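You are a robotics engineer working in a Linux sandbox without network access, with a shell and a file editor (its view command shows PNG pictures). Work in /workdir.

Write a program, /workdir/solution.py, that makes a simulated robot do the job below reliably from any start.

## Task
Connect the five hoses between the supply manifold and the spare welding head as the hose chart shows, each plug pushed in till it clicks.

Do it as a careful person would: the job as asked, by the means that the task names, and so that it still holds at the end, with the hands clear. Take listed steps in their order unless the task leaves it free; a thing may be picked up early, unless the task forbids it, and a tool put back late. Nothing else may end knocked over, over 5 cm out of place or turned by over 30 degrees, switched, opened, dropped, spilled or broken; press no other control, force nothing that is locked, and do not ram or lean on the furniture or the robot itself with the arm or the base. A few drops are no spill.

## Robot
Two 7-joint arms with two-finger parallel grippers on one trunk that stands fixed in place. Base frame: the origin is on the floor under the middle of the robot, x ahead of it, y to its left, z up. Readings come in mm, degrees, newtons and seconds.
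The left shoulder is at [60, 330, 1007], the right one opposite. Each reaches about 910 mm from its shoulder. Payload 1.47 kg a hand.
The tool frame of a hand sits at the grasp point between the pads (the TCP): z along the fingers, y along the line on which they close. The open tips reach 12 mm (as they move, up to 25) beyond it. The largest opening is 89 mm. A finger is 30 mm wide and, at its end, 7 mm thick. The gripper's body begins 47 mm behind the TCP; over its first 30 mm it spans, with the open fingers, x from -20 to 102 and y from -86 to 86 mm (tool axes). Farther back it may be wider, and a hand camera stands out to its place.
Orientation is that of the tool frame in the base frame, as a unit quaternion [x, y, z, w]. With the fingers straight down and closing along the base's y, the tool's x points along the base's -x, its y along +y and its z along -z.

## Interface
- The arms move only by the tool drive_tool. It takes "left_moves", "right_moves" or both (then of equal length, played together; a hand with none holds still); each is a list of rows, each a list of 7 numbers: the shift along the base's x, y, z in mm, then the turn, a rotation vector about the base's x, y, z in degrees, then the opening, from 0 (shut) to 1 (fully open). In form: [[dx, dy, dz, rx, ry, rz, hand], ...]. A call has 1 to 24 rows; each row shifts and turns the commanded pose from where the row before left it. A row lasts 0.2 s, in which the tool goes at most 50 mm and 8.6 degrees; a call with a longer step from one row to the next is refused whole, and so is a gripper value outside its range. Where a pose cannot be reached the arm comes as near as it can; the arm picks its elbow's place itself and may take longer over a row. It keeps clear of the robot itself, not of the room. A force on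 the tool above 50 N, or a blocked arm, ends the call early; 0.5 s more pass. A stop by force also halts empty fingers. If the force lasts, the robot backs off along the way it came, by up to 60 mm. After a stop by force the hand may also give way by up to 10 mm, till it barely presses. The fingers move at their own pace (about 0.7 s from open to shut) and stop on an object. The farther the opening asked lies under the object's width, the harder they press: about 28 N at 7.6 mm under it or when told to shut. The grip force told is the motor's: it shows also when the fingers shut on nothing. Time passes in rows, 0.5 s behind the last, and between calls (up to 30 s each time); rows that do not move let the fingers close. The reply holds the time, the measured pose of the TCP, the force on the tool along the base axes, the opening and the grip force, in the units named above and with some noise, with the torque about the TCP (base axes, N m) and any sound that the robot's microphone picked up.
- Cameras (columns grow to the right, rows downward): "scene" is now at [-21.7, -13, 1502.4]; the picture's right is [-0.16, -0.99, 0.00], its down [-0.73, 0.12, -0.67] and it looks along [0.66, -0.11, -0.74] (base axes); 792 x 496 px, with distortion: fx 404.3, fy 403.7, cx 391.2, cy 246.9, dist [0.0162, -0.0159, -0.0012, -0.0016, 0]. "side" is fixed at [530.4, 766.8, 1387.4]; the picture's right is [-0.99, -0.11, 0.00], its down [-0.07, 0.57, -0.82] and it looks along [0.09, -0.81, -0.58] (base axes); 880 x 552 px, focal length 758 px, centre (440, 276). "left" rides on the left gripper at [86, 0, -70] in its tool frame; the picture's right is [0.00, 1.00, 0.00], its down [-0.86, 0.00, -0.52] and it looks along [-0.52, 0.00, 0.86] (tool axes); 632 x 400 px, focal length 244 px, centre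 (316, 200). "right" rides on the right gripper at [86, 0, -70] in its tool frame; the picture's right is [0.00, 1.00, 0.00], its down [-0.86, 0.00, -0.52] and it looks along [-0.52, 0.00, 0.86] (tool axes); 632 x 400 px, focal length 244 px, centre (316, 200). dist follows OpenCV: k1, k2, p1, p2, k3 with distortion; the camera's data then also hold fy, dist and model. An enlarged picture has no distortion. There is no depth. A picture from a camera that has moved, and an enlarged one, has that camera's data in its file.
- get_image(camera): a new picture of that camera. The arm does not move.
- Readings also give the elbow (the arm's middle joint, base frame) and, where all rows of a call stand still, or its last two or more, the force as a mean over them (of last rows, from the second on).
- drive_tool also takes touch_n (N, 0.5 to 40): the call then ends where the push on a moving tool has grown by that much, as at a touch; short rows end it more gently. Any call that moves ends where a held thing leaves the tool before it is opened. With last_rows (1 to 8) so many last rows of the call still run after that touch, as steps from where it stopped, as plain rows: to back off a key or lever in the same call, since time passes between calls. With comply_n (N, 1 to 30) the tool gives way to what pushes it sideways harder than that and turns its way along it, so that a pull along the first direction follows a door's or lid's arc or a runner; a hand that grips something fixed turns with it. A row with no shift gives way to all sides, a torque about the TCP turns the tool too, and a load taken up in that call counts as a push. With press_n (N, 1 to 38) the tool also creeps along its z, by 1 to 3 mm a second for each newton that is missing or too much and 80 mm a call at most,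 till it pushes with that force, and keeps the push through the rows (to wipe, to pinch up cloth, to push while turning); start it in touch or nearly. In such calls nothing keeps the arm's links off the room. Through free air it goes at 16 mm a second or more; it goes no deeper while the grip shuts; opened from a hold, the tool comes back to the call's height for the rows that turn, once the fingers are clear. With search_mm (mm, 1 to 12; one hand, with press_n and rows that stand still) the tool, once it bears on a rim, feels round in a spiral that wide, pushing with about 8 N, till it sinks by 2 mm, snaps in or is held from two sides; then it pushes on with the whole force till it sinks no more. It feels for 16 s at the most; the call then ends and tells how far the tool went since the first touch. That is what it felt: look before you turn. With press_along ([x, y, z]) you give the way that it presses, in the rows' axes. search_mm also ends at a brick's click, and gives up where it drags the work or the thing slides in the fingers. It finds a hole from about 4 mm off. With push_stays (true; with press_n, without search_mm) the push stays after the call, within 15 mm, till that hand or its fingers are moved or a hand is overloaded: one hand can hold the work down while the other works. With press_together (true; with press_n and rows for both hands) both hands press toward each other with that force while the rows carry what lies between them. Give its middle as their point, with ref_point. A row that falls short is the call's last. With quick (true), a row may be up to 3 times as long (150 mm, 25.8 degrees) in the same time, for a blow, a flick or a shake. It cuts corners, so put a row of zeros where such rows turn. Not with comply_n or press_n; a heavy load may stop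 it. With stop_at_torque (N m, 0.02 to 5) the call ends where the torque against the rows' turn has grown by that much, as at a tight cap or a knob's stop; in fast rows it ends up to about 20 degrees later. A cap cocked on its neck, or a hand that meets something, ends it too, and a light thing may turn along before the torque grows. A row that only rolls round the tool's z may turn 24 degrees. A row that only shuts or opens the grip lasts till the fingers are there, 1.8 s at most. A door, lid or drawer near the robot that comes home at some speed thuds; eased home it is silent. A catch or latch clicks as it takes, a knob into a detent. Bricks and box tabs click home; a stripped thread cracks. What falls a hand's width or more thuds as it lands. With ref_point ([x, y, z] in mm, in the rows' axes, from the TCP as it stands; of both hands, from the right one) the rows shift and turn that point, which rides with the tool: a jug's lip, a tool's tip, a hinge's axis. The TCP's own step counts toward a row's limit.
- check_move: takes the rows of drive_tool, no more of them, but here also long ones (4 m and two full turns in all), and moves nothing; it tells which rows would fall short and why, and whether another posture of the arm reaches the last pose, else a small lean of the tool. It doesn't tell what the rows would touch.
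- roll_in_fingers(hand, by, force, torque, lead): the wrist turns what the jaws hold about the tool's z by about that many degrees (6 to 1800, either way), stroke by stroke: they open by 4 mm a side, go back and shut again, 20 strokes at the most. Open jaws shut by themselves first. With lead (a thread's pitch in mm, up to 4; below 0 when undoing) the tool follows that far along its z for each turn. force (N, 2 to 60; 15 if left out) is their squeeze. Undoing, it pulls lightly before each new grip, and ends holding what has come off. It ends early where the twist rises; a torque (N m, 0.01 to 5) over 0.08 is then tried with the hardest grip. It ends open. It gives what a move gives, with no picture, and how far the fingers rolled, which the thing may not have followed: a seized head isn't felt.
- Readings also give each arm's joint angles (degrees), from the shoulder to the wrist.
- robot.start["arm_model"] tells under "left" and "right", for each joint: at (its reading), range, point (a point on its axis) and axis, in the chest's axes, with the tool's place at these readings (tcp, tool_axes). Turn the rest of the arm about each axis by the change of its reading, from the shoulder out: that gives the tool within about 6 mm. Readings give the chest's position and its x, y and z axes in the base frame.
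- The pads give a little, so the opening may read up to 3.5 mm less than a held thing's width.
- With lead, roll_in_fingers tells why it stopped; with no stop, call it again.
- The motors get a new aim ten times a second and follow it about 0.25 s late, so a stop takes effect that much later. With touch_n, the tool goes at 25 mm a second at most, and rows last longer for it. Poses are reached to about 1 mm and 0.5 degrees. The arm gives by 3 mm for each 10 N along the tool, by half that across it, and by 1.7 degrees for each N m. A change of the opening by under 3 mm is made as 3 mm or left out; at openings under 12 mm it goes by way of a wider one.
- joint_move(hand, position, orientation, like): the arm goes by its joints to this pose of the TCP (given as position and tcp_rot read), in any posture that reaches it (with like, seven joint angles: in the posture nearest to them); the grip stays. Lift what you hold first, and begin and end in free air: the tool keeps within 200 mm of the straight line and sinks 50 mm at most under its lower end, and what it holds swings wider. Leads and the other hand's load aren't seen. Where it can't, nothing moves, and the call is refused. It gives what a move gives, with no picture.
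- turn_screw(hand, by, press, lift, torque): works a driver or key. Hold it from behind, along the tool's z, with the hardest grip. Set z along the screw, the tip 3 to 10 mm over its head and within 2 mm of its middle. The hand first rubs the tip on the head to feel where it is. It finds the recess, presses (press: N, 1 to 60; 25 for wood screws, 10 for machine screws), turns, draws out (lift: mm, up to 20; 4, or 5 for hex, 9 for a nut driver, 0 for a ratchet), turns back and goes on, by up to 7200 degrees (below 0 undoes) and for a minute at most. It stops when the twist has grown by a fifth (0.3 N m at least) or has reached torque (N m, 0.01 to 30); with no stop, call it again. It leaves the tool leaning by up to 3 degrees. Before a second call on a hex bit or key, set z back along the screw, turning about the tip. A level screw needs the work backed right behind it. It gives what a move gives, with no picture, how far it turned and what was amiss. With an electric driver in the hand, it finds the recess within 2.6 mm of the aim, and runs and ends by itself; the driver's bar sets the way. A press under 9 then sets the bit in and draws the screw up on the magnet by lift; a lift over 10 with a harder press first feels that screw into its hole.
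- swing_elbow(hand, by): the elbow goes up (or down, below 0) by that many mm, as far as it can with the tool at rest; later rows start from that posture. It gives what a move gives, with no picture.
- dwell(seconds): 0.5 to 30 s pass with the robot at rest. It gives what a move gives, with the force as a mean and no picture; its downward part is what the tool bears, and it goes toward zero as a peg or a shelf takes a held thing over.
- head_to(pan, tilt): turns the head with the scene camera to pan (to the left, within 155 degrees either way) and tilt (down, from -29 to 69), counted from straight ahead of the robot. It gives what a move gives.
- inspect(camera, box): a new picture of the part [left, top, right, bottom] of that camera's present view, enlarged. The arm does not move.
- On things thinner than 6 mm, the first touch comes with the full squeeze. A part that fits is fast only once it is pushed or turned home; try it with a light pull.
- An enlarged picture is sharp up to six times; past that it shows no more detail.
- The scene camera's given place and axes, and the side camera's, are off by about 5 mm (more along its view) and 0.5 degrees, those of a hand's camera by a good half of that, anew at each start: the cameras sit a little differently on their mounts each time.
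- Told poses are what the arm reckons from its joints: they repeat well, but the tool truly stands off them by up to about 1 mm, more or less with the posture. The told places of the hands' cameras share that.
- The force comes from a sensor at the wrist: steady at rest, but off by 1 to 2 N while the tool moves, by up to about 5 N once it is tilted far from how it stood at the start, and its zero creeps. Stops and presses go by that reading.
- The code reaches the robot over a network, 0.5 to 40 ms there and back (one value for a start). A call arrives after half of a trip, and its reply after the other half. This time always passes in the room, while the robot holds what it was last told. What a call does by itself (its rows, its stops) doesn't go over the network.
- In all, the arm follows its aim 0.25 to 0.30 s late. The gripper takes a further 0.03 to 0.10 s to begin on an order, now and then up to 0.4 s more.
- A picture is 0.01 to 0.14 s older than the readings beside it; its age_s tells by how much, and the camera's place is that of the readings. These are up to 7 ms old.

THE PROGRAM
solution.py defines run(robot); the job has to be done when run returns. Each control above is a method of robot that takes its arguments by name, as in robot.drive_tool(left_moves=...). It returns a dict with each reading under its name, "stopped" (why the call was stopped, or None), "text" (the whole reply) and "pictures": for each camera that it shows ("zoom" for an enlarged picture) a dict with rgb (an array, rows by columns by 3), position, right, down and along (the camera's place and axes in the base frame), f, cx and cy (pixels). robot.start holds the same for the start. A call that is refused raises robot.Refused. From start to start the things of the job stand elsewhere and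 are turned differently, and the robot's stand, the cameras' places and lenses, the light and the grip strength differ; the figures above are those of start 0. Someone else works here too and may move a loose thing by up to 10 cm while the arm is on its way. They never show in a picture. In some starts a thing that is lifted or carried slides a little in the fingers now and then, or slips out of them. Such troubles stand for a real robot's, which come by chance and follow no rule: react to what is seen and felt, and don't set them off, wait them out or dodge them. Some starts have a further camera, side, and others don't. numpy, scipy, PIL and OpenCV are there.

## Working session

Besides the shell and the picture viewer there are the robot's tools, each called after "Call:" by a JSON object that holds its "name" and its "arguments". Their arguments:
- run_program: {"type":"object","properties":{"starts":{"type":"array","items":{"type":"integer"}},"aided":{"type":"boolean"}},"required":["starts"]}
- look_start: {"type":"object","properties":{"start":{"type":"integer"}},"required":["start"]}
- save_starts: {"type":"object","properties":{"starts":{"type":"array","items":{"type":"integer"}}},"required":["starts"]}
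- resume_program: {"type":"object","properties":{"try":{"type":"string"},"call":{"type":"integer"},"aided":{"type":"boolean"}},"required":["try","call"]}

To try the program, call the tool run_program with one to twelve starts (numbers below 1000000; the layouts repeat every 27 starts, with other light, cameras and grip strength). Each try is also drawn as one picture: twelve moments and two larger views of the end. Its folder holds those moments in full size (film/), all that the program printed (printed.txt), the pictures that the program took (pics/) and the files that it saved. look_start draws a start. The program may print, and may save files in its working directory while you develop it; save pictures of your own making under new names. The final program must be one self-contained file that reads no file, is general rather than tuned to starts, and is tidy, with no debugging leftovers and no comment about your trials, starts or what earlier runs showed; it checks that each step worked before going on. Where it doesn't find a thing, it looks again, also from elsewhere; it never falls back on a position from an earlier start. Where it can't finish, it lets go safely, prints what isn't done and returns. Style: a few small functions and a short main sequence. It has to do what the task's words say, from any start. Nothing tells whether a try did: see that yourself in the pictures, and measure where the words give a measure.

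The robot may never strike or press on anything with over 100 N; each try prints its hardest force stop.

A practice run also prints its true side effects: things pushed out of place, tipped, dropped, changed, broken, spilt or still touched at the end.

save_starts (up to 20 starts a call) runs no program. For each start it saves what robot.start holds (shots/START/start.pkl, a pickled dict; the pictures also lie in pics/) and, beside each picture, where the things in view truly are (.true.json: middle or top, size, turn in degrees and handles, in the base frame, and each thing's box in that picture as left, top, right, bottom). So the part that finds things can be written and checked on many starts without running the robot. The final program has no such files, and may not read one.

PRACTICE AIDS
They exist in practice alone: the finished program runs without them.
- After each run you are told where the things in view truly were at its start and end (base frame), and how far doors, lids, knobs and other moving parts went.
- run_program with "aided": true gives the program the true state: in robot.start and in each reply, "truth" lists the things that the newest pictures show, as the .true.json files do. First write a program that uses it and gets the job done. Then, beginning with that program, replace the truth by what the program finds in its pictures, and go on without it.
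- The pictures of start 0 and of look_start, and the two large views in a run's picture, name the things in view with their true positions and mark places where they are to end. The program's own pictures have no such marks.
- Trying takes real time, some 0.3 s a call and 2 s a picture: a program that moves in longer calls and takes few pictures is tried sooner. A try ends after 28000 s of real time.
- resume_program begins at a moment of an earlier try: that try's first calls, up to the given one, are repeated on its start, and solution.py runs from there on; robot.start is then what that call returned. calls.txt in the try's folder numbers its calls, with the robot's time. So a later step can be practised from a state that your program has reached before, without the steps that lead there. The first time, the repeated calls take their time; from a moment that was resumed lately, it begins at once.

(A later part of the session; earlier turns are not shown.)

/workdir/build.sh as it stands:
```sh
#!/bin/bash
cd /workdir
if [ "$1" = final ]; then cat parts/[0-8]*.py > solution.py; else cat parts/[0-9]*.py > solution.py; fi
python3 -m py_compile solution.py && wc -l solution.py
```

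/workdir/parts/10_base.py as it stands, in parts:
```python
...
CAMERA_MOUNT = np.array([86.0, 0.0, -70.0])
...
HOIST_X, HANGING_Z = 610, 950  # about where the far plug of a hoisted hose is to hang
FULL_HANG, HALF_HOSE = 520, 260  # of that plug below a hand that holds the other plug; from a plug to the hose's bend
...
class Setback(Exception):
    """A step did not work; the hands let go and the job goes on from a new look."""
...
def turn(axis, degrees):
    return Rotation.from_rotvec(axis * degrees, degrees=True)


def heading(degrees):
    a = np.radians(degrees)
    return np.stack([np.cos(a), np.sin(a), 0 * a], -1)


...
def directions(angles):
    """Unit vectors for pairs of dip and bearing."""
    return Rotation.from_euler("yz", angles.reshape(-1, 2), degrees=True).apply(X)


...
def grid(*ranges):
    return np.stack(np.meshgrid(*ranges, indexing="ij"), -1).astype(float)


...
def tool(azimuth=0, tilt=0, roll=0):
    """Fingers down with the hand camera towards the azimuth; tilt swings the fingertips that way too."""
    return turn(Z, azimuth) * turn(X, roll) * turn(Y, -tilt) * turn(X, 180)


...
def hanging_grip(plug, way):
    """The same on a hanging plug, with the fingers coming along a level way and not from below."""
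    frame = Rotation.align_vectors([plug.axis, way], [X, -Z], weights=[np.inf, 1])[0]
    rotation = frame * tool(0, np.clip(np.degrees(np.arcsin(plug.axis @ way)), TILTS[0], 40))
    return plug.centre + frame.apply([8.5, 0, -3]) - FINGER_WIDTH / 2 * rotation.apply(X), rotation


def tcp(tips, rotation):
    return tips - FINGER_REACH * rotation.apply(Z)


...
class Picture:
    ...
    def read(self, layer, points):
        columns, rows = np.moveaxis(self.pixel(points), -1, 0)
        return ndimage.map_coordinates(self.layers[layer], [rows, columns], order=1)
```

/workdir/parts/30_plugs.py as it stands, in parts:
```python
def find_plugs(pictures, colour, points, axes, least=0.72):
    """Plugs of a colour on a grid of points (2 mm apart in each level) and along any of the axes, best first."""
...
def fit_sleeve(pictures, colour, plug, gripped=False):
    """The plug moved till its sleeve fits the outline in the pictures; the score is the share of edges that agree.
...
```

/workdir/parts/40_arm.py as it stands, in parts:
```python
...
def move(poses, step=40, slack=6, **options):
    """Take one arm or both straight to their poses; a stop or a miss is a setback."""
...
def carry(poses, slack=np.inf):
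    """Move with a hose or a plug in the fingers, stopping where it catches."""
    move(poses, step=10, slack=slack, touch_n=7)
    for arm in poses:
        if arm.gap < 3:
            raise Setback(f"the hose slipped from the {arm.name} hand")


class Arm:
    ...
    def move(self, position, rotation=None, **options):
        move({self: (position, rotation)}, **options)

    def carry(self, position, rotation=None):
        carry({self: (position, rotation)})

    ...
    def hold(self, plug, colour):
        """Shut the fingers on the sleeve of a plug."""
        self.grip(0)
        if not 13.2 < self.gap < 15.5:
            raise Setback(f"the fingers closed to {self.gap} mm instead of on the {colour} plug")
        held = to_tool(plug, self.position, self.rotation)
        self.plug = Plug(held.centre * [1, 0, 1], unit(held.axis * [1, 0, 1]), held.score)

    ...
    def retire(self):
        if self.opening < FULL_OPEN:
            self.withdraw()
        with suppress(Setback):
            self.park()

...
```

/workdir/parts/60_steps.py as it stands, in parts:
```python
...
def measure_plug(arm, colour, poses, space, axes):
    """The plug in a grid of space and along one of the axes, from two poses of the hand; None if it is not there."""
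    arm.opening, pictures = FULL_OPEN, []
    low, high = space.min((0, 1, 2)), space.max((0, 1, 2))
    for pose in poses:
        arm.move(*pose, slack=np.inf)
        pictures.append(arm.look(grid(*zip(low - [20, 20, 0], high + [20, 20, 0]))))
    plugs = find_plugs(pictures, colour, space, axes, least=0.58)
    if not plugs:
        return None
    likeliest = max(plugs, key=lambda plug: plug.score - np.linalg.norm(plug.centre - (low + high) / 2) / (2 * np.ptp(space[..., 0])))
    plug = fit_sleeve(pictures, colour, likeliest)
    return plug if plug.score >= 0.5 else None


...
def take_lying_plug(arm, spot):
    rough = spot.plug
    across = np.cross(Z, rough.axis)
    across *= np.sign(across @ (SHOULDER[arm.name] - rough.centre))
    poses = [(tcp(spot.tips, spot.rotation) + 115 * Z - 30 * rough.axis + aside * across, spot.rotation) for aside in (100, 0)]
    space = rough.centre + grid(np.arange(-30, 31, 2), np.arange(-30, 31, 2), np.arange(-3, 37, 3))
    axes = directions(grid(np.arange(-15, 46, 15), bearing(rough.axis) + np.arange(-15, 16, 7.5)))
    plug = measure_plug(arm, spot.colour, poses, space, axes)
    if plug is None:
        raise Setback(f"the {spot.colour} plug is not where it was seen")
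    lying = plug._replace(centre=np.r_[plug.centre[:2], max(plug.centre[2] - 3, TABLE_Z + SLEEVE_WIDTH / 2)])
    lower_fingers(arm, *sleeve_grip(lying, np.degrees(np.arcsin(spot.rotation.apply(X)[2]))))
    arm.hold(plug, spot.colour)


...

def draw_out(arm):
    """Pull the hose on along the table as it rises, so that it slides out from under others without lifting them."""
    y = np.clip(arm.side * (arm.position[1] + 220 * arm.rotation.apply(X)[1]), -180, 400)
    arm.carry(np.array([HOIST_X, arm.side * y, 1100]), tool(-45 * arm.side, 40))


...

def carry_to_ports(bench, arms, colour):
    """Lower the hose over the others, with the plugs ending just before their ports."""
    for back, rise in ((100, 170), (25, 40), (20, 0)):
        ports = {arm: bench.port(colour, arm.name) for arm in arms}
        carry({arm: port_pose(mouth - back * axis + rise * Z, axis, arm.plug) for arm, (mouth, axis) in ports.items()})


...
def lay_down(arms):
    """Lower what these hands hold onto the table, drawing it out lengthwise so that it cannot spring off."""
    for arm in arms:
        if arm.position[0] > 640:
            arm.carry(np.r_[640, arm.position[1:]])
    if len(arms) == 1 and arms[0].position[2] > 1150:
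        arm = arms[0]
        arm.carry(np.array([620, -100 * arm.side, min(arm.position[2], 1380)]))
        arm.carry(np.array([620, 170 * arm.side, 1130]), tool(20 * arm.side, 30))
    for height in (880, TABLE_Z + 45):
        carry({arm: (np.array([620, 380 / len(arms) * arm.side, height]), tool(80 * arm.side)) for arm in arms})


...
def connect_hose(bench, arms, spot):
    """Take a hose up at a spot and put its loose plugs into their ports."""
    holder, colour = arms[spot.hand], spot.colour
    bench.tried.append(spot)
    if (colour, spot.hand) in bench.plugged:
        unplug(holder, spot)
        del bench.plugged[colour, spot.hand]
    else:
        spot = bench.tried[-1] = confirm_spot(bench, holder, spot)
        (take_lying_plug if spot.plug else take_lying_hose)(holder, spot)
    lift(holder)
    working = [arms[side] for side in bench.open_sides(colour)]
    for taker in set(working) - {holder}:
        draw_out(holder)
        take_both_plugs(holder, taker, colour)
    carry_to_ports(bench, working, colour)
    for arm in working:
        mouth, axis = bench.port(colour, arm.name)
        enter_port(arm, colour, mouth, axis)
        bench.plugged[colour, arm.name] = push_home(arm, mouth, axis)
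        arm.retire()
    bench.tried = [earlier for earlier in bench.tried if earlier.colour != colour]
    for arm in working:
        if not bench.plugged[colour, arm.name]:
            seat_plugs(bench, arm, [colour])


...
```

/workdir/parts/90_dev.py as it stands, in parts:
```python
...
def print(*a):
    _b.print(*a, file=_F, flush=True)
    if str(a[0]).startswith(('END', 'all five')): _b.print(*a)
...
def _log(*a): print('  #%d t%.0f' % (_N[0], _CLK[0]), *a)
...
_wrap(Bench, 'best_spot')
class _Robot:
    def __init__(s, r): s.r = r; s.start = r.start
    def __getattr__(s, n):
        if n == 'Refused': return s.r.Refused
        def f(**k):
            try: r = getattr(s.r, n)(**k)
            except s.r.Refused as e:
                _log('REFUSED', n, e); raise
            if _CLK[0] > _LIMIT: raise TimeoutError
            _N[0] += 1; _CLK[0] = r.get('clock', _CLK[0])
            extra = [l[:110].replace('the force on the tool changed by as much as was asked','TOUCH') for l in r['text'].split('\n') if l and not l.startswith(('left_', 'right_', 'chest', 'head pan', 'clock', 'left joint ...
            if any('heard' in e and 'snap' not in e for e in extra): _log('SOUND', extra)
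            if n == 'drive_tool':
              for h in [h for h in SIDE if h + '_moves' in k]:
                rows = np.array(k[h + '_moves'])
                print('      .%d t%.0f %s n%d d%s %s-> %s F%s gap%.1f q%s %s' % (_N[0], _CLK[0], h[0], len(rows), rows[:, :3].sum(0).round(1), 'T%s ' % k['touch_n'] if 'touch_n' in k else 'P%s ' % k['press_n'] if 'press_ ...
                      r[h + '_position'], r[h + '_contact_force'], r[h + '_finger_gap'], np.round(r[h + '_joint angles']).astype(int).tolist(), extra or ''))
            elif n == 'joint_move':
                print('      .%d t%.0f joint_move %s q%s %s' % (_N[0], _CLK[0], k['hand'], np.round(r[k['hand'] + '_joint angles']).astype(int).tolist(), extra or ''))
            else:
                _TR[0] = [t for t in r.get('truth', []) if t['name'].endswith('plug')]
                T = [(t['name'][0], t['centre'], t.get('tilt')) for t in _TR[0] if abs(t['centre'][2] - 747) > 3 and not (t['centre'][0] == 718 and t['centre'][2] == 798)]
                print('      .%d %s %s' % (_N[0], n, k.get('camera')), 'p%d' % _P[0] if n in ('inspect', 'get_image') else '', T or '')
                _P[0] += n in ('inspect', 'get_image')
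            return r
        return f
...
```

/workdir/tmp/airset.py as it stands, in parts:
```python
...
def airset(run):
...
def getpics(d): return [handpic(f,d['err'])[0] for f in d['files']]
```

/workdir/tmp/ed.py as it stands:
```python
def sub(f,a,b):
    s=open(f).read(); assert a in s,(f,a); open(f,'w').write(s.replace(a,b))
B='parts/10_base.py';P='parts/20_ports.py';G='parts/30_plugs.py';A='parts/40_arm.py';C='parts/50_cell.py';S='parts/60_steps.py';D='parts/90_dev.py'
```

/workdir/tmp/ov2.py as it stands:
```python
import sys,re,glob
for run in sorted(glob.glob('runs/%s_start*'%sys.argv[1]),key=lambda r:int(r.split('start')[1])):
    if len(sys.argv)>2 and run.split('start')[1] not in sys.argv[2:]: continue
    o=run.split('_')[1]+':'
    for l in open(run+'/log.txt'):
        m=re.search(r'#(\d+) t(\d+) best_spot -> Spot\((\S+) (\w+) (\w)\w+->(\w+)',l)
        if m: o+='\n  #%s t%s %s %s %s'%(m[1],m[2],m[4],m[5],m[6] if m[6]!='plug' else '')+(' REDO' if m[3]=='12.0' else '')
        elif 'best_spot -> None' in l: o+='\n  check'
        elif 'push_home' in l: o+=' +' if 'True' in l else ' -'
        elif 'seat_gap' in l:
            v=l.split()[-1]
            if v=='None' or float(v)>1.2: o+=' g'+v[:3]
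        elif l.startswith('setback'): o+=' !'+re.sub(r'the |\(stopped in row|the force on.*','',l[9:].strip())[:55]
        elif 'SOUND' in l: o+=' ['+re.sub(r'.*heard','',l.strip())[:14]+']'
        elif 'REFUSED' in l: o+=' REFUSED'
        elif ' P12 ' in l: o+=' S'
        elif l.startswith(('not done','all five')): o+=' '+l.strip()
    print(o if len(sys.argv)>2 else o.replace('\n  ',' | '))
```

View /workdir/tmp/a.png

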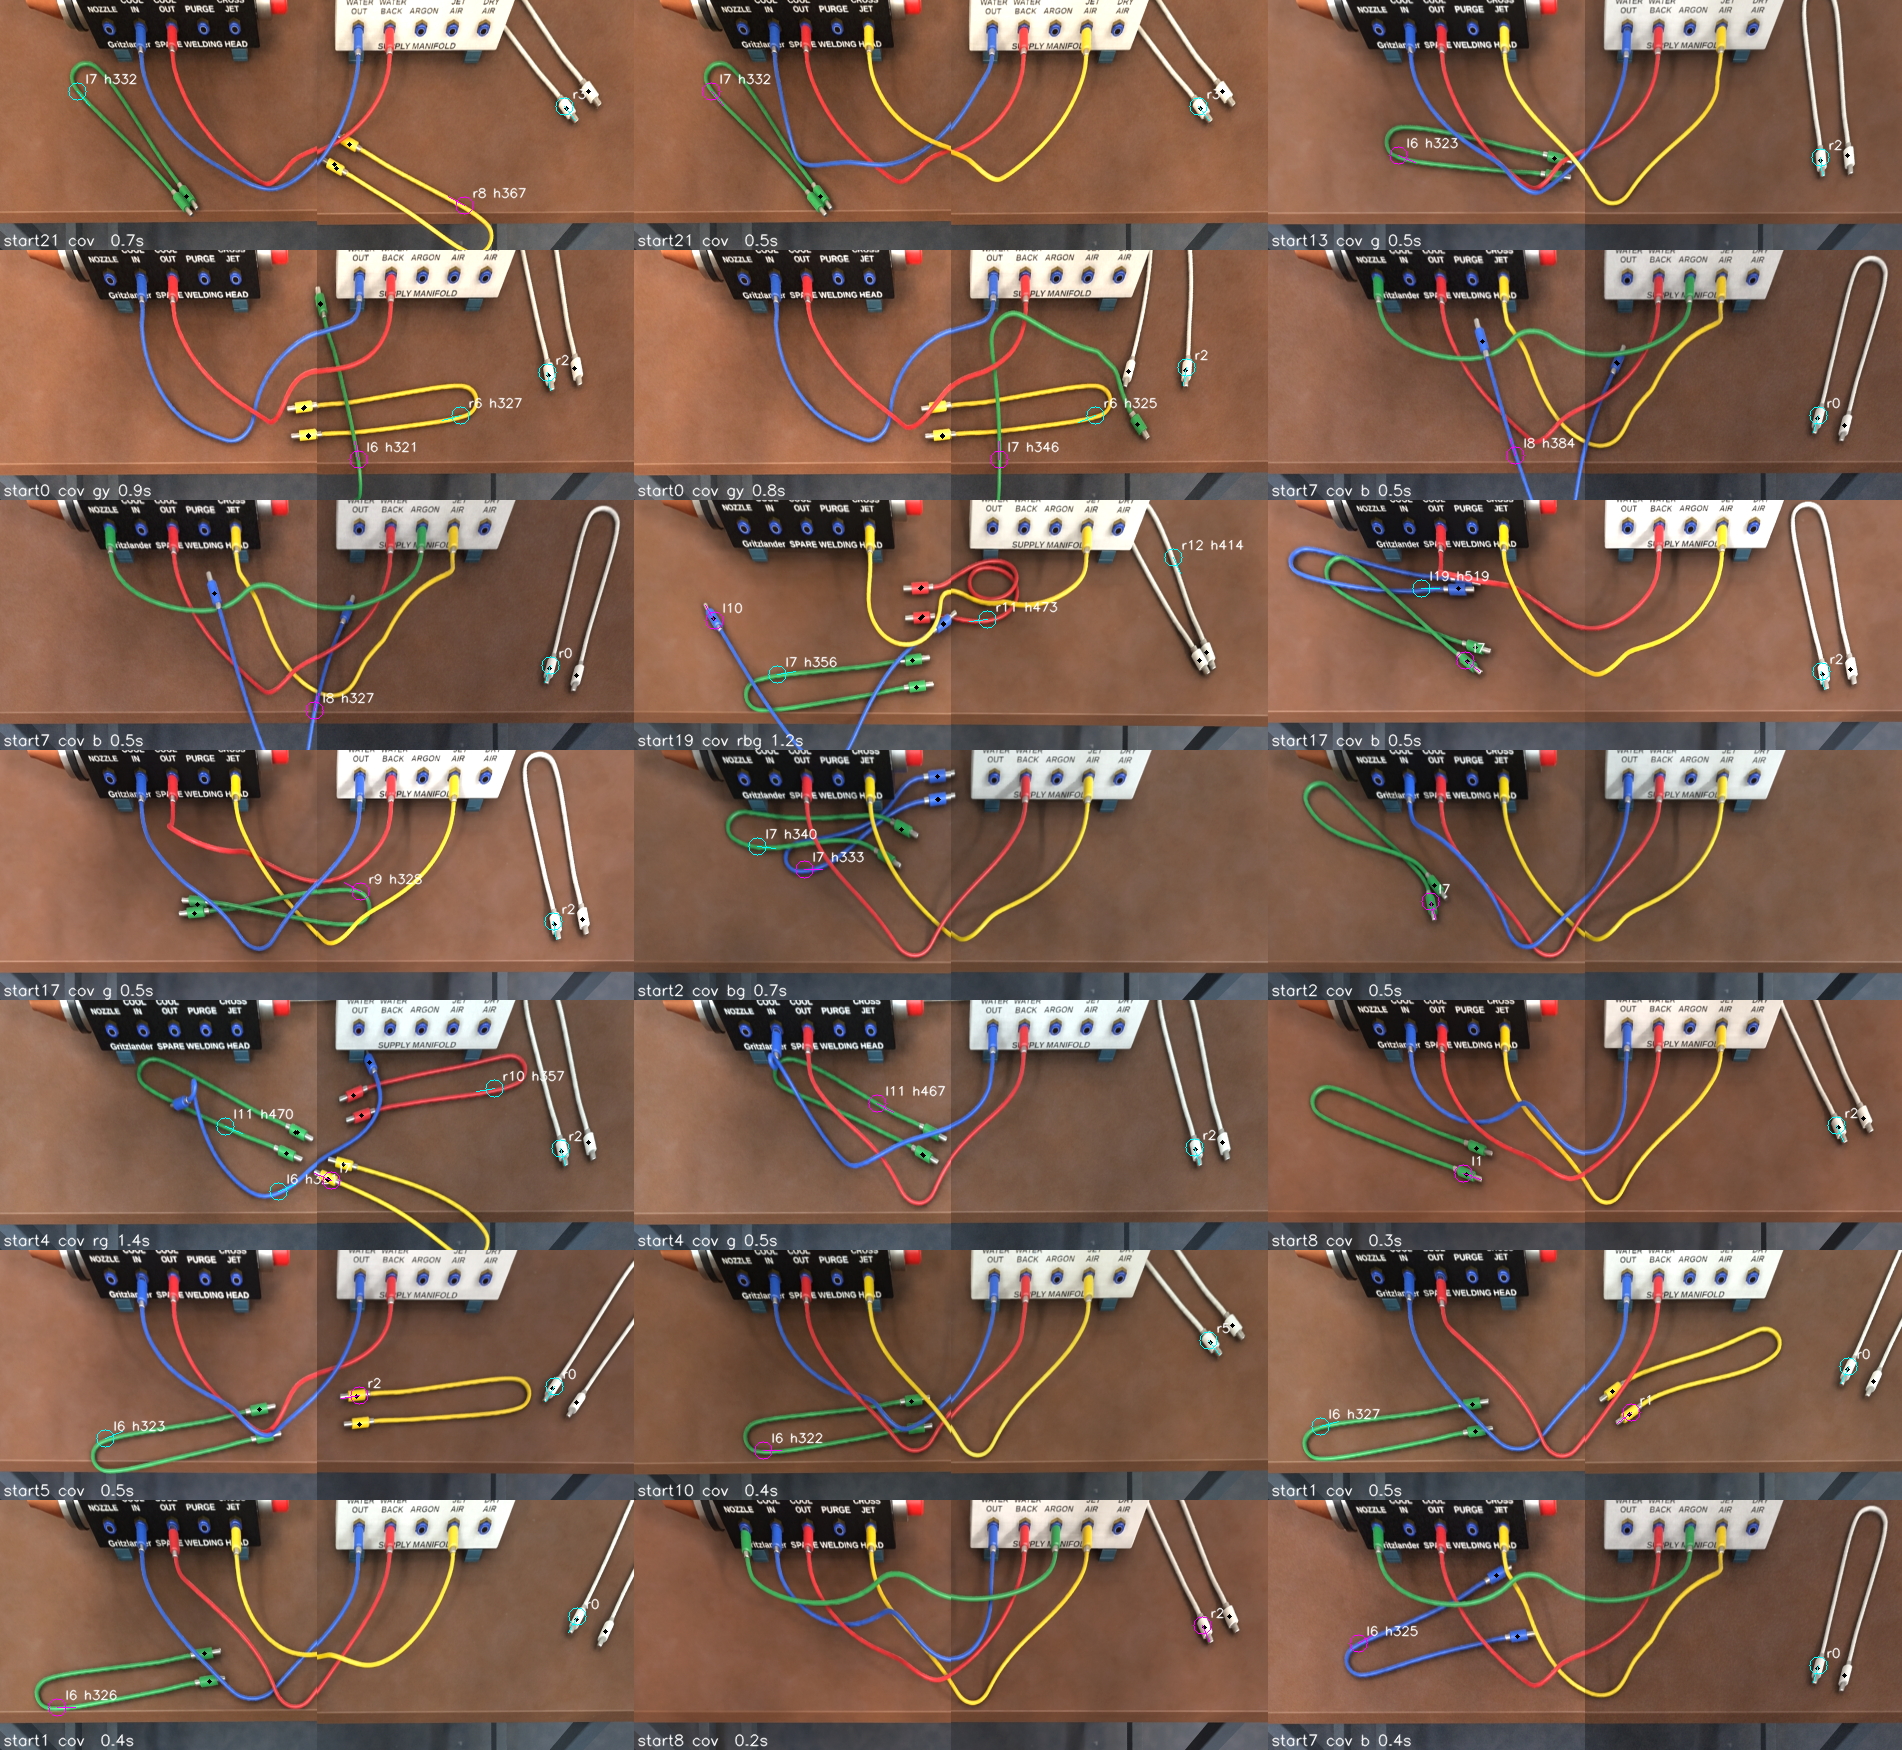

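```bash
cd /workdir && python3 - <<'E'
exec(open('tmp/ed.py').read())
sub(S,'''    """The plug in a grid of space and along one of the axes, from two poses of the hand; None if it is not there."""''',
'''    """The plug in a grid of space and along one of the axes, from two poses of the hand."""''')
sub(S,'''    plugs = find_plugs(pictures, colour, space, axes, least=0.58)
    if not plugs:
        return None
    likeliest = max(plugs, key=lambda plug: plug.score - np.linalg.norm(plug.centre - (low + high) / 2) / (2 * np.ptp(space[..., 0])))
    plug = fit_sleeve(pictures, colour, likeliest)
    return plug if plug.score >= 0.5 else None
''','''    plugs = find_plugs(pictures, colour, space, axes, least=0.55)
    plugs.sort(key=lambda plug: np.linalg.norm(plug.centre - (low + high) / 2) / (high - low)[0] - 2 * plug.score)
    for plug in plugs[:2]:
        plug = fit_sleeve(pictures, colour, plug)
        if plug.score >= 0.55:
            return plug
    raise Setback(f"the {arm.name} hand does not see the {colour} plug")
''')
sub(S,'''    if plug is None:
        raise Setback(f"the {spot.colour} plug is not where it was seen")
''','')
s=open(S).read(); i=s.index('def draw_out'); j=s.index('def carry_to_ports')
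open(S,'w').write(s[:i]+'''def peel(arm):
    """Rise over the bend of the hose, so that it comes off the table without sliding."""
    y = arm.position[1] - (200 * arm.rotation.apply(X)[1] if arm.plug else 0)
    arm.carry(np.array([HOIST_X, arm.side * np.clip(arm.side * y, -180, 400), 1100]), tool(-45 * arm.side, 40))


def hoist(arm, hang, azimuth):
    """Hold the hose up so that its far end hangs free; where that is caught, work it loose from either side."""
    pose = np.array([HOIST_X, 40 * arm.side, HANGING_Z + hang]), tool(azimuth * arm.side, 75)
    for aside in (-150, 200):
        with suppress(Setback):
            return arm.carry(*pose)
        arm.carry(arm.position + [-50, aside * arm.side, -80])
    arm.carry(*pose)


def find_hanging_plug(arm, colour, centre):
    """Look down on the plug that hangs near a place: widely, then closely till it stays where it was seen."""
    axes = directions(grid(np.arange(-18, 91, 18), np.arange(0, 360, 30)))
    views = [([-146, 175 * arm.side, 253], tool(100 * arm.side, -11)), ([0, 235 * arm.side, 120], tool(100 * arm.side, -55))]
    for reach, step, distance in [(104, 4, 1.3)] + 3 * [(24, 2, 1)]:
        poses = [(centre + np.multiply(offset, distance) - view.apply(CAMERA_MOUNT), view) for offset, view in views]
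        space = centre + grid(*[np.arange(-reach, reach + 1, 2)] * 2, np.arange(-reach, reach + 1, step))
        plug = measure_plug(arm, colour, poses, space, axes)
        if distance == 1 and np.linalg.norm(plug.centre - centre) < 6:
            return plug
        centre = plug.centre
    raise Setback(f"the {colour} plug does not hang still")


def grip_from_side(arm, plug, colour):
    tips, rotation = hanging_grip(plug, heading(-80 * arm.side))
    position, fingers = tcp(tips, rotation), rotation.apply(Z)
    if fingers[2] > 0.4:
        raise Setback(f"the {colour} plug points away from the {arm.name} hand")
    arm.opening = 45
    arm.move(position - 80 * fingers, rotation)
    arm.move(position, rotation, step=10, touch_n=7)
    arm.hold(plug, colour)


def take_hanging_plug(holder, taker, colour, hang):
    """Hoist the hose and grip its far plug with the other hand; failing that, hold it otherwise and look again."""
    for higher, azimuth in ((0, -45), (0, -10), (130, -45), (-130, -45), (0, -25), (-130, -10)):
        hoist(holder, min(hang + higher, FULL_HANG), azimuth)
        holder.robot.dwell(seconds=4)
        with suppress(Setback):
            plug = find_hanging_plug(taker, colour, np.r_[holder.position[:2], HANGING_Z])
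            return grip_from_side(taker, plug, colour)
        taker.retire()
    raise Setback(f"the hanging {colour} plug cannot be taken")


def take_both_plugs(holder, taker, spot):
    """Get a plug into each hand; a hand that has only the hose lets it down and takes the plug in its turn."""
    take_hanging_plug(holder, taker, spot.colour, spot.hang)
    if holder.plug is None:
        carry({arm: (np.array([HOIST_X, 100 * arm.side, 880]), tool(70 * arm.side)) for arm in (holder, taker)})
        holder.retire()
        take_hanging_plug(taker, holder, spot.colour, FULL_HANG)


'''+s[j:])
sub(S,'''        draw_out(holder)
        take_both_plugs(holder, taker, colour)''','''        peel(holder)
        take_both_plugs(holder, taker, spot)''')
sub(S,"np.array([620, 380 / len(arms) * arm.side, height])","np.array([640, 380 / len(arms) * arm.side, height])")
sub(D,"class _Robot:","""_init = Setback.__init__
Setback.__init__ = lambda s, m: (_log('RAISE', m[:70]), _init(s, m))[1]
class _Robot:""")
sub('tmp/ov2.py',"        elif l.startswith('setback'): o+=' !'+re.sub(r'the |\\(stopped in row|the force on.*','',l[9:].strip())[:55]","        elif l.startswith('setback'): o+=' !!'\n        elif 'RAISE' in l: o+=' !'+l.split()[0]+re.sub(r'the |hand |\\(stopped in row.*|instead.*|fingers | plug','',l.split('RAISE')[1].strip())[:34]")
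sub('tmp/ov2.py',"        elif 'best_spot -> None'","        elif 'confirm_spot' in l: o+=' >'+('H' if 'HOSE' in l else 'P')\n        elif 'best_spot -> None'")
E
./build.sh; cat > tmp/t9.py <<'E'
exec(open('tmp/airset.py').read())
d=[d for d in airset('028_start7') if d['files'][0].split('/')[-1].startswith('092')][0]
t=np.array(d['truth'][1][1],float);P=getpics(d)
axes = directions(grid(np.arange(-18, 91, 18), np.arange(0, 360, 30)))
space=t+grid(*[np.arange(-24,25,2)]*3)
blob=np.min([ndimage.gaussian_filter(p.read('yellow',space),2.2,axes=(0,1)) for p in P],0)
print(blob.max(),ndimage.uniform_filter(blob,25,axes=(0,1)).max(),find_plugs(P,'yellow',space,axes,0.3)[:2],d['truth'])
E
python3 tmp/t9.py
```

```text
1037 solution.py
0.56761897 0.25615394 [Plug(centre=array([617.,  42., 943.]), axis=array([-0.50903696, -0.29389263, -0.80901699]), score=np.float32(0.5804555)), Plug(centre=array([635.,  66., 961.]), axis=array([0.47552826, 0.8236391 , 0.30901699]), score=np.float32(0.43095273))] [('y', [615.0, 42.0, 937.0], 51), ('y', [615.0, 42.0, 937.0], 51)]
```

```bash
cd /workdir && ./build.sh && wc -l solution.py && cat parts/60_steps.py
```

```text
1037 solution.py
1037 solution.py


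# ---------------------------------------------------------------- steps

class Head:
    """The head camera's enlarged views of the two halves of the table."""

    def __init__(self, robot):
        self.robot = robot
        robot.head_to(pan=0, tilt=50)
        view = Picture(robot.get_image(camera="scene")["pictures"]["scene"])
        self.boxes = {hand: view.box(level_patch(np.array([660, 260 * side, TABLE_Z]), 220, 320, 20))
                      for hand, side in SIDE.items()}
        self.errors = dict.fromkeys(SIDE, 0)

    def look(self):
        return [Picture(self.robot.inspect(camera="scene", box=self.boxes[hand])["pictures"]["zoom"], self.errors[hand])
                for hand in SIDE]


def look_down(arm, camera, points=None):
    """Put the hand camera at a place, looking straight down past the open fingers, and take a picture."""
    rotation, arm.opening = tool(0, 30), FULL_OPEN
    arm.move(camera - rotation.apply(CAMERA_MOUNT), rotation, slack=np.inf)
    return arm.look(points)


def measure_block(arm, scene):
    """Calibrate the hand camera on the fingers and find the ports on this hand's side."""
    rough = find_row(scene, arm.side)
    for x, y in ((600, 200), (640, 280), (560, 120)):
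        picture = look_down(arm, np.array([x, y * arm.side, PORT_Z + 230]))
        arm.camera_error = camera_error(picture, arm.position, arm.rotation, arm.gap)
        rough = find_row([picture], arm.side) if rough is None else rough
        if rough is None:
            continue
        pictures = [look_down(arm, rough + [-105, aside, 175], level_patch(rough, 40, 125, 5)) for aside in (-50, 50)]
        block, rough = fit_ports(pictures, rough), None
        if block is not None:
            return block
    raise Setback(f"the ports on the {arm.name} are not seen")


def survey(arms, head):
    """Find both blocks, and correct the head camera by them."""
    scene, blocks = head.look(), {}
    for hand, arm in arms.items():
        blocks[hand] = measure_block(arm, scene)
        arm.park()
    for hand, block in blocks.items():
        seen = fit_ports(scene, block.mouths[2])
        head.errors[hand] = 0 if seen is None else block.mouths[2] - seen.mouths[2]
    return Bench(blocks)


def choose_spot(bench, arms, head):
    """The next place to grip, as the head sees it or else as the hands do; None if there is none."""
    spot = bench.best_spot(head.look())
    if spot is None and any(map(bench.open_sides, CHART)):
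        pictures = []
        for arm in arms.values():
            pictures += [look_down(arm, np.array([600, y * arm.side, TABLE_Z + 300])) for y in (400, 100)]
            arm.park()
        spot = bench.best_spot(pictures)
    return spot


def confirm_spot(bench, arm, spot):
    """Look at a spot from straight above; returns the best grip that this hand has near it."""
    centre = np.r_[spot.tips[:2], TABLE_Z]
    picture = look_down(arm, centre + 250 * Z)
    near = [seen for seen in bench.spots([picture], spot.colour, level_patch(centre, 150, 200))
            if seen.hand == spot.hand and seen.cost < spot.cost + 6]
    if not near:
        raise Setback(f"no place to grip the {spot.colour} hose where it was seen")
    return min(near, key=lambda seen: seen.cost + np.linalg.norm(seen.tips - spot.tips) / 50)


def measure_plug(arm, colour, poses, space, axes):
    """The plug in a grid of space and along one of the axes, from two poses of the hand."""
    arm.opening, pictures = FULL_OPEN, []
    low, high = space.min((0, 1, 2)), space.max((0, 1, 2))
    for pose in poses:
        arm.move(*pose, slack=np.inf)
        pictures.append(arm.look(grid(*zip(low - [20, 20, 0], high + [20, 20, 0]))))
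    plugs = find_plugs(pictures, colour, space, axes, least=0.55)
    plugs.sort(key=lambda plug: np.linalg.norm(plug.centre - (low + high) / 2) / (high - low)[0] - 2 * plug.score)
    for plug in plugs[:2]:
        plug = fit_sleeve(pictures, colour, plug)
        if plug.score >= 0.55:
            return plug
    raise Setback(f"the {arm.name} hand does not see the {colour} plug")


def lower_fingers(arm, tips, rotation):
    """Bring the half open fingers down to a place, or onto the table if they meet it there."""
    position = tcp(tips, rotation)
    arm.opening = GRIP_OPEN
    arm.move(np.r_[position[:2], TABLE_Z + 130], rotation)
    arm.move(position + 45 * Z, rotation, step=20, touch_n=7)
    way = position + 4 * Z - arm.position
    arm.shift(np.r_[np.tile(way / 12, (12, 1)), np.tile(-0.7 * Z, (12, 1))], touch_n=4)
    if arm.position[2] > position[2] + 4.5:
        raise Setback(f"something lies under the {arm.name} hand")


def take_lying_plug(arm, spot):
    rough = spot.plug
    across = np.cross(Z, rough.axis)
    across *= np.sign(across @ (SHOULDER[arm.name] - rough.centre))
    poses = [(tcp(spot.tips, spot.rotation) + 115 * Z - 30 * rough.axis + aside * across, spot.rotation) for aside in (100, 0)]
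    space = rough.centre + grid(np.arange(-30, 31, 2), np.arange(-30, 31, 2), np.arange(-3, 37, 3))
    axes = directions(grid(np.arange(-15, 46, 15), bearing(rough.axis) + np.arange(-15, 16, 7.5)))
    plug = measure_plug(arm, spot.colour, poses, space, axes)
    lying = plug._replace(centre=np.r_[plug.centre[:2], max(plug.centre[2] - 3, TABLE_Z + SLEEVE_WIDTH / 2)])
    lower_fingers(arm, *sleeve_grip(lying, np.degrees(np.arcsin(spot.rotation.apply(X)[2]))))
    arm.hold(plug, spot.colour)


def take_lying_hose(arm, spot):
    lower_fingers(arm, spot.tips, spot.rotation)
    arm.move(arm.position - 9 * abs(spot.rotation.apply(Y)[2]) * Z)  # the lower finger of a leaning hand rises as it shuts
    arm.grip(0)
    if not 3.5 < arm.gap < 8:
        raise Setback(f"the fingers closed to {arm.gap} mm instead of on the {spot.colour} hose")


def reach_port(arm, tips, rotation):
    """Put the half open fingers round a plug that sticks in its port."""
    arm.opening = GRIP_OPEN
    arm.move(tcp(tips, rotation) + 70 * Z, rotation, step=25)
    arm.move(tcp(tips, rotation), step=8, touch_n=7)


def unplug(arm, spot):
    reach_port(arm, spot.tips, spot.rotation)
    arm.hold(spot.plug, spot.colour)
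    arm.move(arm.position - 35 * spot.plug.axis, step=3)


def lift(arm):
    """Raise what the hand holds clear of the blocks and the other hoses."""
    x, y, z = arm.position
    arm.carry(np.array([min(x, 680), y, z + 25]))
    arm.carry(np.array([np.clip(x, 580, HOIST_X), y, 870]))


def peel(arm):
    """Rise over the bend of the hose, so that it comes off the table without sliding."""
    y = arm.position[1] - (200 * arm.rotation.apply(X)[1] if arm.plug else 0)
    arm.carry(np.array([HOIST_X, arm.side * np.clip(arm.side * y, -180, 400), 1100]), tool(-45 * arm.side, 40))


def hoist(arm, hang, azimuth):
    """Hold the hose up so that its far end hangs free; where that is caught, work it loose from either side."""
    pose = np.array([HOIST_X, 40 * arm.side, HANGING_Z + hang]), tool(azimuth * arm.side, 75)
    for aside in (-150, 200):
        with suppress(Setback):
            return arm.carry(*pose)
        arm.carry(arm.position + [-50, aside * arm.side, -80])
    arm.carry(*pose)


def find_hanging_plug(arm, colour, centre):
    """Look down on the plug that hangs near a place: widely, then closely till it stays where it was seen."""
    axes = directions(grid(np.arange(-18, 91, 18), np.arange(0, 360, 30)))
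    views = [([-146, 175 * arm.side, 253], tool(100 * arm.side, -11)), ([0, 235 * arm.side, 120], tool(100 * arm.side, -55))]
    for reach, step, distance in [(104, 4, 1.3)] + 3 * [(24, 2, 1)]:
        poses = [(centre + np.multiply(offset, distance) - view.apply(CAMERA_MOUNT), view) for offset, view in views]
        space = centre + grid(*[np.arange(-reach, reach + 1, 2)] * 2, np.arange(-reach, reach + 1, step))
        plug = measure_plug(arm, colour, poses, space, axes)
        if distance == 1 and np.linalg.norm(plug.centre - centre) < 6:
            return plug
        centre = plug.centre
    raise Setback(f"the {colour} plug does not hang still")


def grip_from_side(arm, plug, colour):
    tips, rotation = hanging_grip(plug, heading(-80 * arm.side))
    position, fingers = tcp(tips, rotation), rotation.apply(Z)
    if fingers[2] > 0.4:
        raise Setback(f"the {colour} plug points away from the {arm.name} hand")
    arm.opening = 45
    arm.move(position - 80 * fingers, rotation)
    arm.move(position, rotation, step=10, touch_n=7)
    arm.hold(plug, colour)


def take_hanging_plug(holder, taker, colour, hang):
    """Hoist the hose and grip its far plug with the other hand; failing that, hold it otherwise and look again."""
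    for higher, azimuth in ((0, -45), (0, -10), (130, -45), (-130, -45), (0, -25), (-130, -10)):
        hoist(holder, min(hang + higher, FULL_HANG), azimuth)
        holder.robot.dwell(seconds=4)
        with suppress(Setback):
            plug = find_hanging_plug(taker, colour, np.r_[holder.position[:2], HANGING_Z])
            return grip_from_side(taker, plug, colour)
        taker.retire()
    raise Setback(f"the hanging {colour} plug cannot be taken")


def take_both_plugs(holder, taker, spot):
    """Get a plug into each hand; a hand that has only the hose lets it down and takes the plug in its turn."""
    take_hanging_plug(holder, taker, spot.colour, spot.hang)
    if holder.plug is None:
        carry({arm: (np.array([HOIST_X, 100 * arm.side, 880]), tool(70 * arm.side)) for arm in (holder, taker)})
        holder.retire()
        take_hanging_plug(taker, holder, spot.colour, FULL_HANG)


def carry_to_ports(bench, arms, colour):
    """Lower the hose over the others, with the plugs ending just before their ports."""
    for back, rise in ((100, 170), (25, 40), (20, 0)):
        ports = {arm: bench.port(colour, arm.name) for arm in arms}
        carry({arm: port_pose(mouth - back * axis + rise * Z, axis, arm.plug) for arm, (mouth, axis) in ports.items()})


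def recheck_plug(arm, colour):
    """Where the plug sits in the fingers now, in the tool's axes. One view tells little of its distance."""
    if arm.gap < 11:
        raise Setback(f"the {colour} plug slipped from the {arm.name} hand")
    was = to_base(arm.plug, arm.position, arm.rotation)
    picture = arm.look(level_patch(was.centre, 32, 32))
    seen = fit_sleeve([picture], colour, was, gripped=True)
    sight = unit(seen.centre - picture.origin)
    deeper = (seen.centre - was.centre) @ sight
    seen = seen._replace(centre=seen.centre + (np.clip(deeper, -2.5, 2.5) - deeper) * sight)
    return to_tool(seen, arm.position, arm.rotation) if seen.score >= 0.4 else arm.plug


def enter_port(arm, colour, mouth, axis):
    """Feel the tip of the held plug into its port."""
    for _ in range(3):
        arm.plug = recheck_plug(arm, colour)
        position, rotation = port_pose(mouth, axis, arm.plug)
        arm.move(position - 6 * axis, rotation, step=5)
        arm.move(position - 2 * axis, rotation, step=2)
        arm.shift(np.tile(axis, (14, 1)), touch_n=9)
        if (arm.position - position) @ axis < 3.5:
            arm.shift(np.zeros((2, 3)), press_n=12, search_mm=5, press_along=axis.tolist())
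        offset = arm.position - position
        if offset @ axis > 3.5 and np.linalg.norm(np.cross(offset, axis)) < 7:
            return
        arm.move(arm.position - 20 * axis, step=5)
    raise Setback(f"the {colour} plug does not find its port")


def push_home(arm, mouth, axis):
    """Push the plug on, rocking it about its tip if it sticks, and tell whether it clicked."""
    way = unit(axis + 0.3 * Z).tolist()  # a little upwards, since the wrist bends down under the push
    for rock in (0, 4, -8, 12, -16, 8):
        rows = np.outer([1, 1, 1, 1, 0, 0, 0, 0], np.r_[0, 0, 0, np.cross(Z, axis) * rock / 4])
        reply = drive({arm: rows}, press_n=29, press_along=way, ref_point=(mouth + 6 * axis - arm.position).tolist())
        clicked = "snap" in reply["text"]
        if clicked:
            break
    arm.shift(np.zeros((5, 3)), press_n=1, press_along=way)
    return clicked


def seat_plugs(bench, arm, colours):
    """Look at these ports from above, note which are filled, and push in the plugs that stand out."""
    block = bench.blocks[arm.name]
    for last_look in (False, False, True):
        picture = look_down(arm, block.mouths[2] - 30 * block.axis + 200 * Z, level_patch(block.mouths[2] - 20 * X, 35, 115, 5))
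        gaps = {(colour, arm.name): seat_gap(picture, colour, *bench.port(colour, arm.name)) for colour in colours}
        for end, gap in gaps.items():
            clicked = bench.plugged.pop(end, False)
            if gap is not None:
                bench.plugged[end] = gap < (LOOSE_GAP if clicked else SEATED_GAP)
        loose = [end for end in gaps if not bench.plugged.get(end, True)]
        if last_look or not loose:
            break
        for end in loose:
            mouth, axis = bench.port(*end)
            reach_port(arm, mouth - (gaps[end] + SLEEVE_LENGTH + 17) * axis - 9 * Z, tool(bearing(axis), TILTS[0]))
            arm.grip(0)
            bench.plugged[end] = arm.gap > 3 and push_home(arm, mouth, axis)
            arm.withdraw()
    arm.park()


def lay_down(arms):
    """Lower what these hands hold onto the table, drawing it out lengthwise so that it cannot spring off."""
    for arm in arms:
        if arm.position[0] > 640:
            arm.carry(np.r_[640, arm.position[1:]])
    if len(arms) == 1 and arms[0].position[2] > 1150:
        arm = arms[0]
        arm.carry(np.array([620, -100 * arm.side, min(arm.position[2], 1380)]))
        arm.carry(np.array([620, 170 * arm.side, 1130]), tool(20 * arm.side, 30))
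    for height in (880, TABLE_Z + 45):
        carry({arm: (np.array([640, 380 / len(arms) * arm.side, height]), tool(80 * arm.side)) for arm in arms})


def let_go(arms):
    """Take the empty hands away, then lay down what the others hold."""
    laden = [arm for arm in arms if arm.opening == 0 and arm.gap > 3 and arm.position[2] > TABLE_Z + 45]
    for arm in arms:
        if arm not in laden:
            arm.retire()
    if laden:
        with suppress(Setback):
            lay_down(laden)
    for arm in laden:
        arm.retire()


def connect_hose(bench, arms, spot):
    """Take a hose up at a spot and put its loose plugs into their ports."""
    holder, colour = arms[spot.hand], spot.colour
    bench.tried.append(spot)
    if (colour, spot.hand) in bench.plugged:
        unplug(holder, spot)
        del bench.plugged[colour, spot.hand]
    else:
        spot = bench.tried[-1] = confirm_spot(bench, holder, spot)
        (take_lying_plug if spot.plug else take_lying_hose)(holder, spot)
    lift(holder)
    working = [arms[side] for side in bench.open_sides(colour)]
    for taker in set(working) - {holder}:
        peel(holder)
        take_both_plugs(holder, taker, spot)
    carry_to_ports(bench, working, colour)
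    for arm in working:
        mouth, axis = bench.port(colour, arm.name)
        enter_port(arm, colour, mouth, axis)
        bench.plugged[colour, arm.name] = push_home(arm, mouth, axis)
        arm.retire()
    bench.tried = [earlier for earlier in bench.tried if earlier.colour != colour]
    for arm in working:
        if not bench.plugged[colour, arm.name]:
            seat_plugs(bench, arm, [colour])


def unfinished(bench):
    """The hose ends that are not known to be home in their ports."""
    return [end for end in product(CHART, SIDE) if not (bench and bench.plugged.get(end))]


def run(robot):
    arms, head, bench = {hand: Arm(robot, hand) for hand in SIDE}, Head(robot), None
    let_go(arms.values())
    final_checks = 0
    for _ in range(MAX_TRIES):
        try:
            bench = bench or survey(arms, head)
            spot = choose_spot(bench, arms, head)
            if spot is not None:
                connect_hose(bench, arms, spot)
                continue
            for arm in arms.values():
                seat_plugs(bench, arm, CHART)
            final_checks += 1
            if not unfinished(bench) or final_checks == 3:
                break
        except (Setback, robot.Refused) as setback:
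            print("setback:", setback)
            let_go(arms.values())
    for colour, side in unfinished(bench):
        print(f"not done: {colour} hose to {CHART[colour][side]}")
    if not unfinished(bench):
        print("all five hoses are connected")
```

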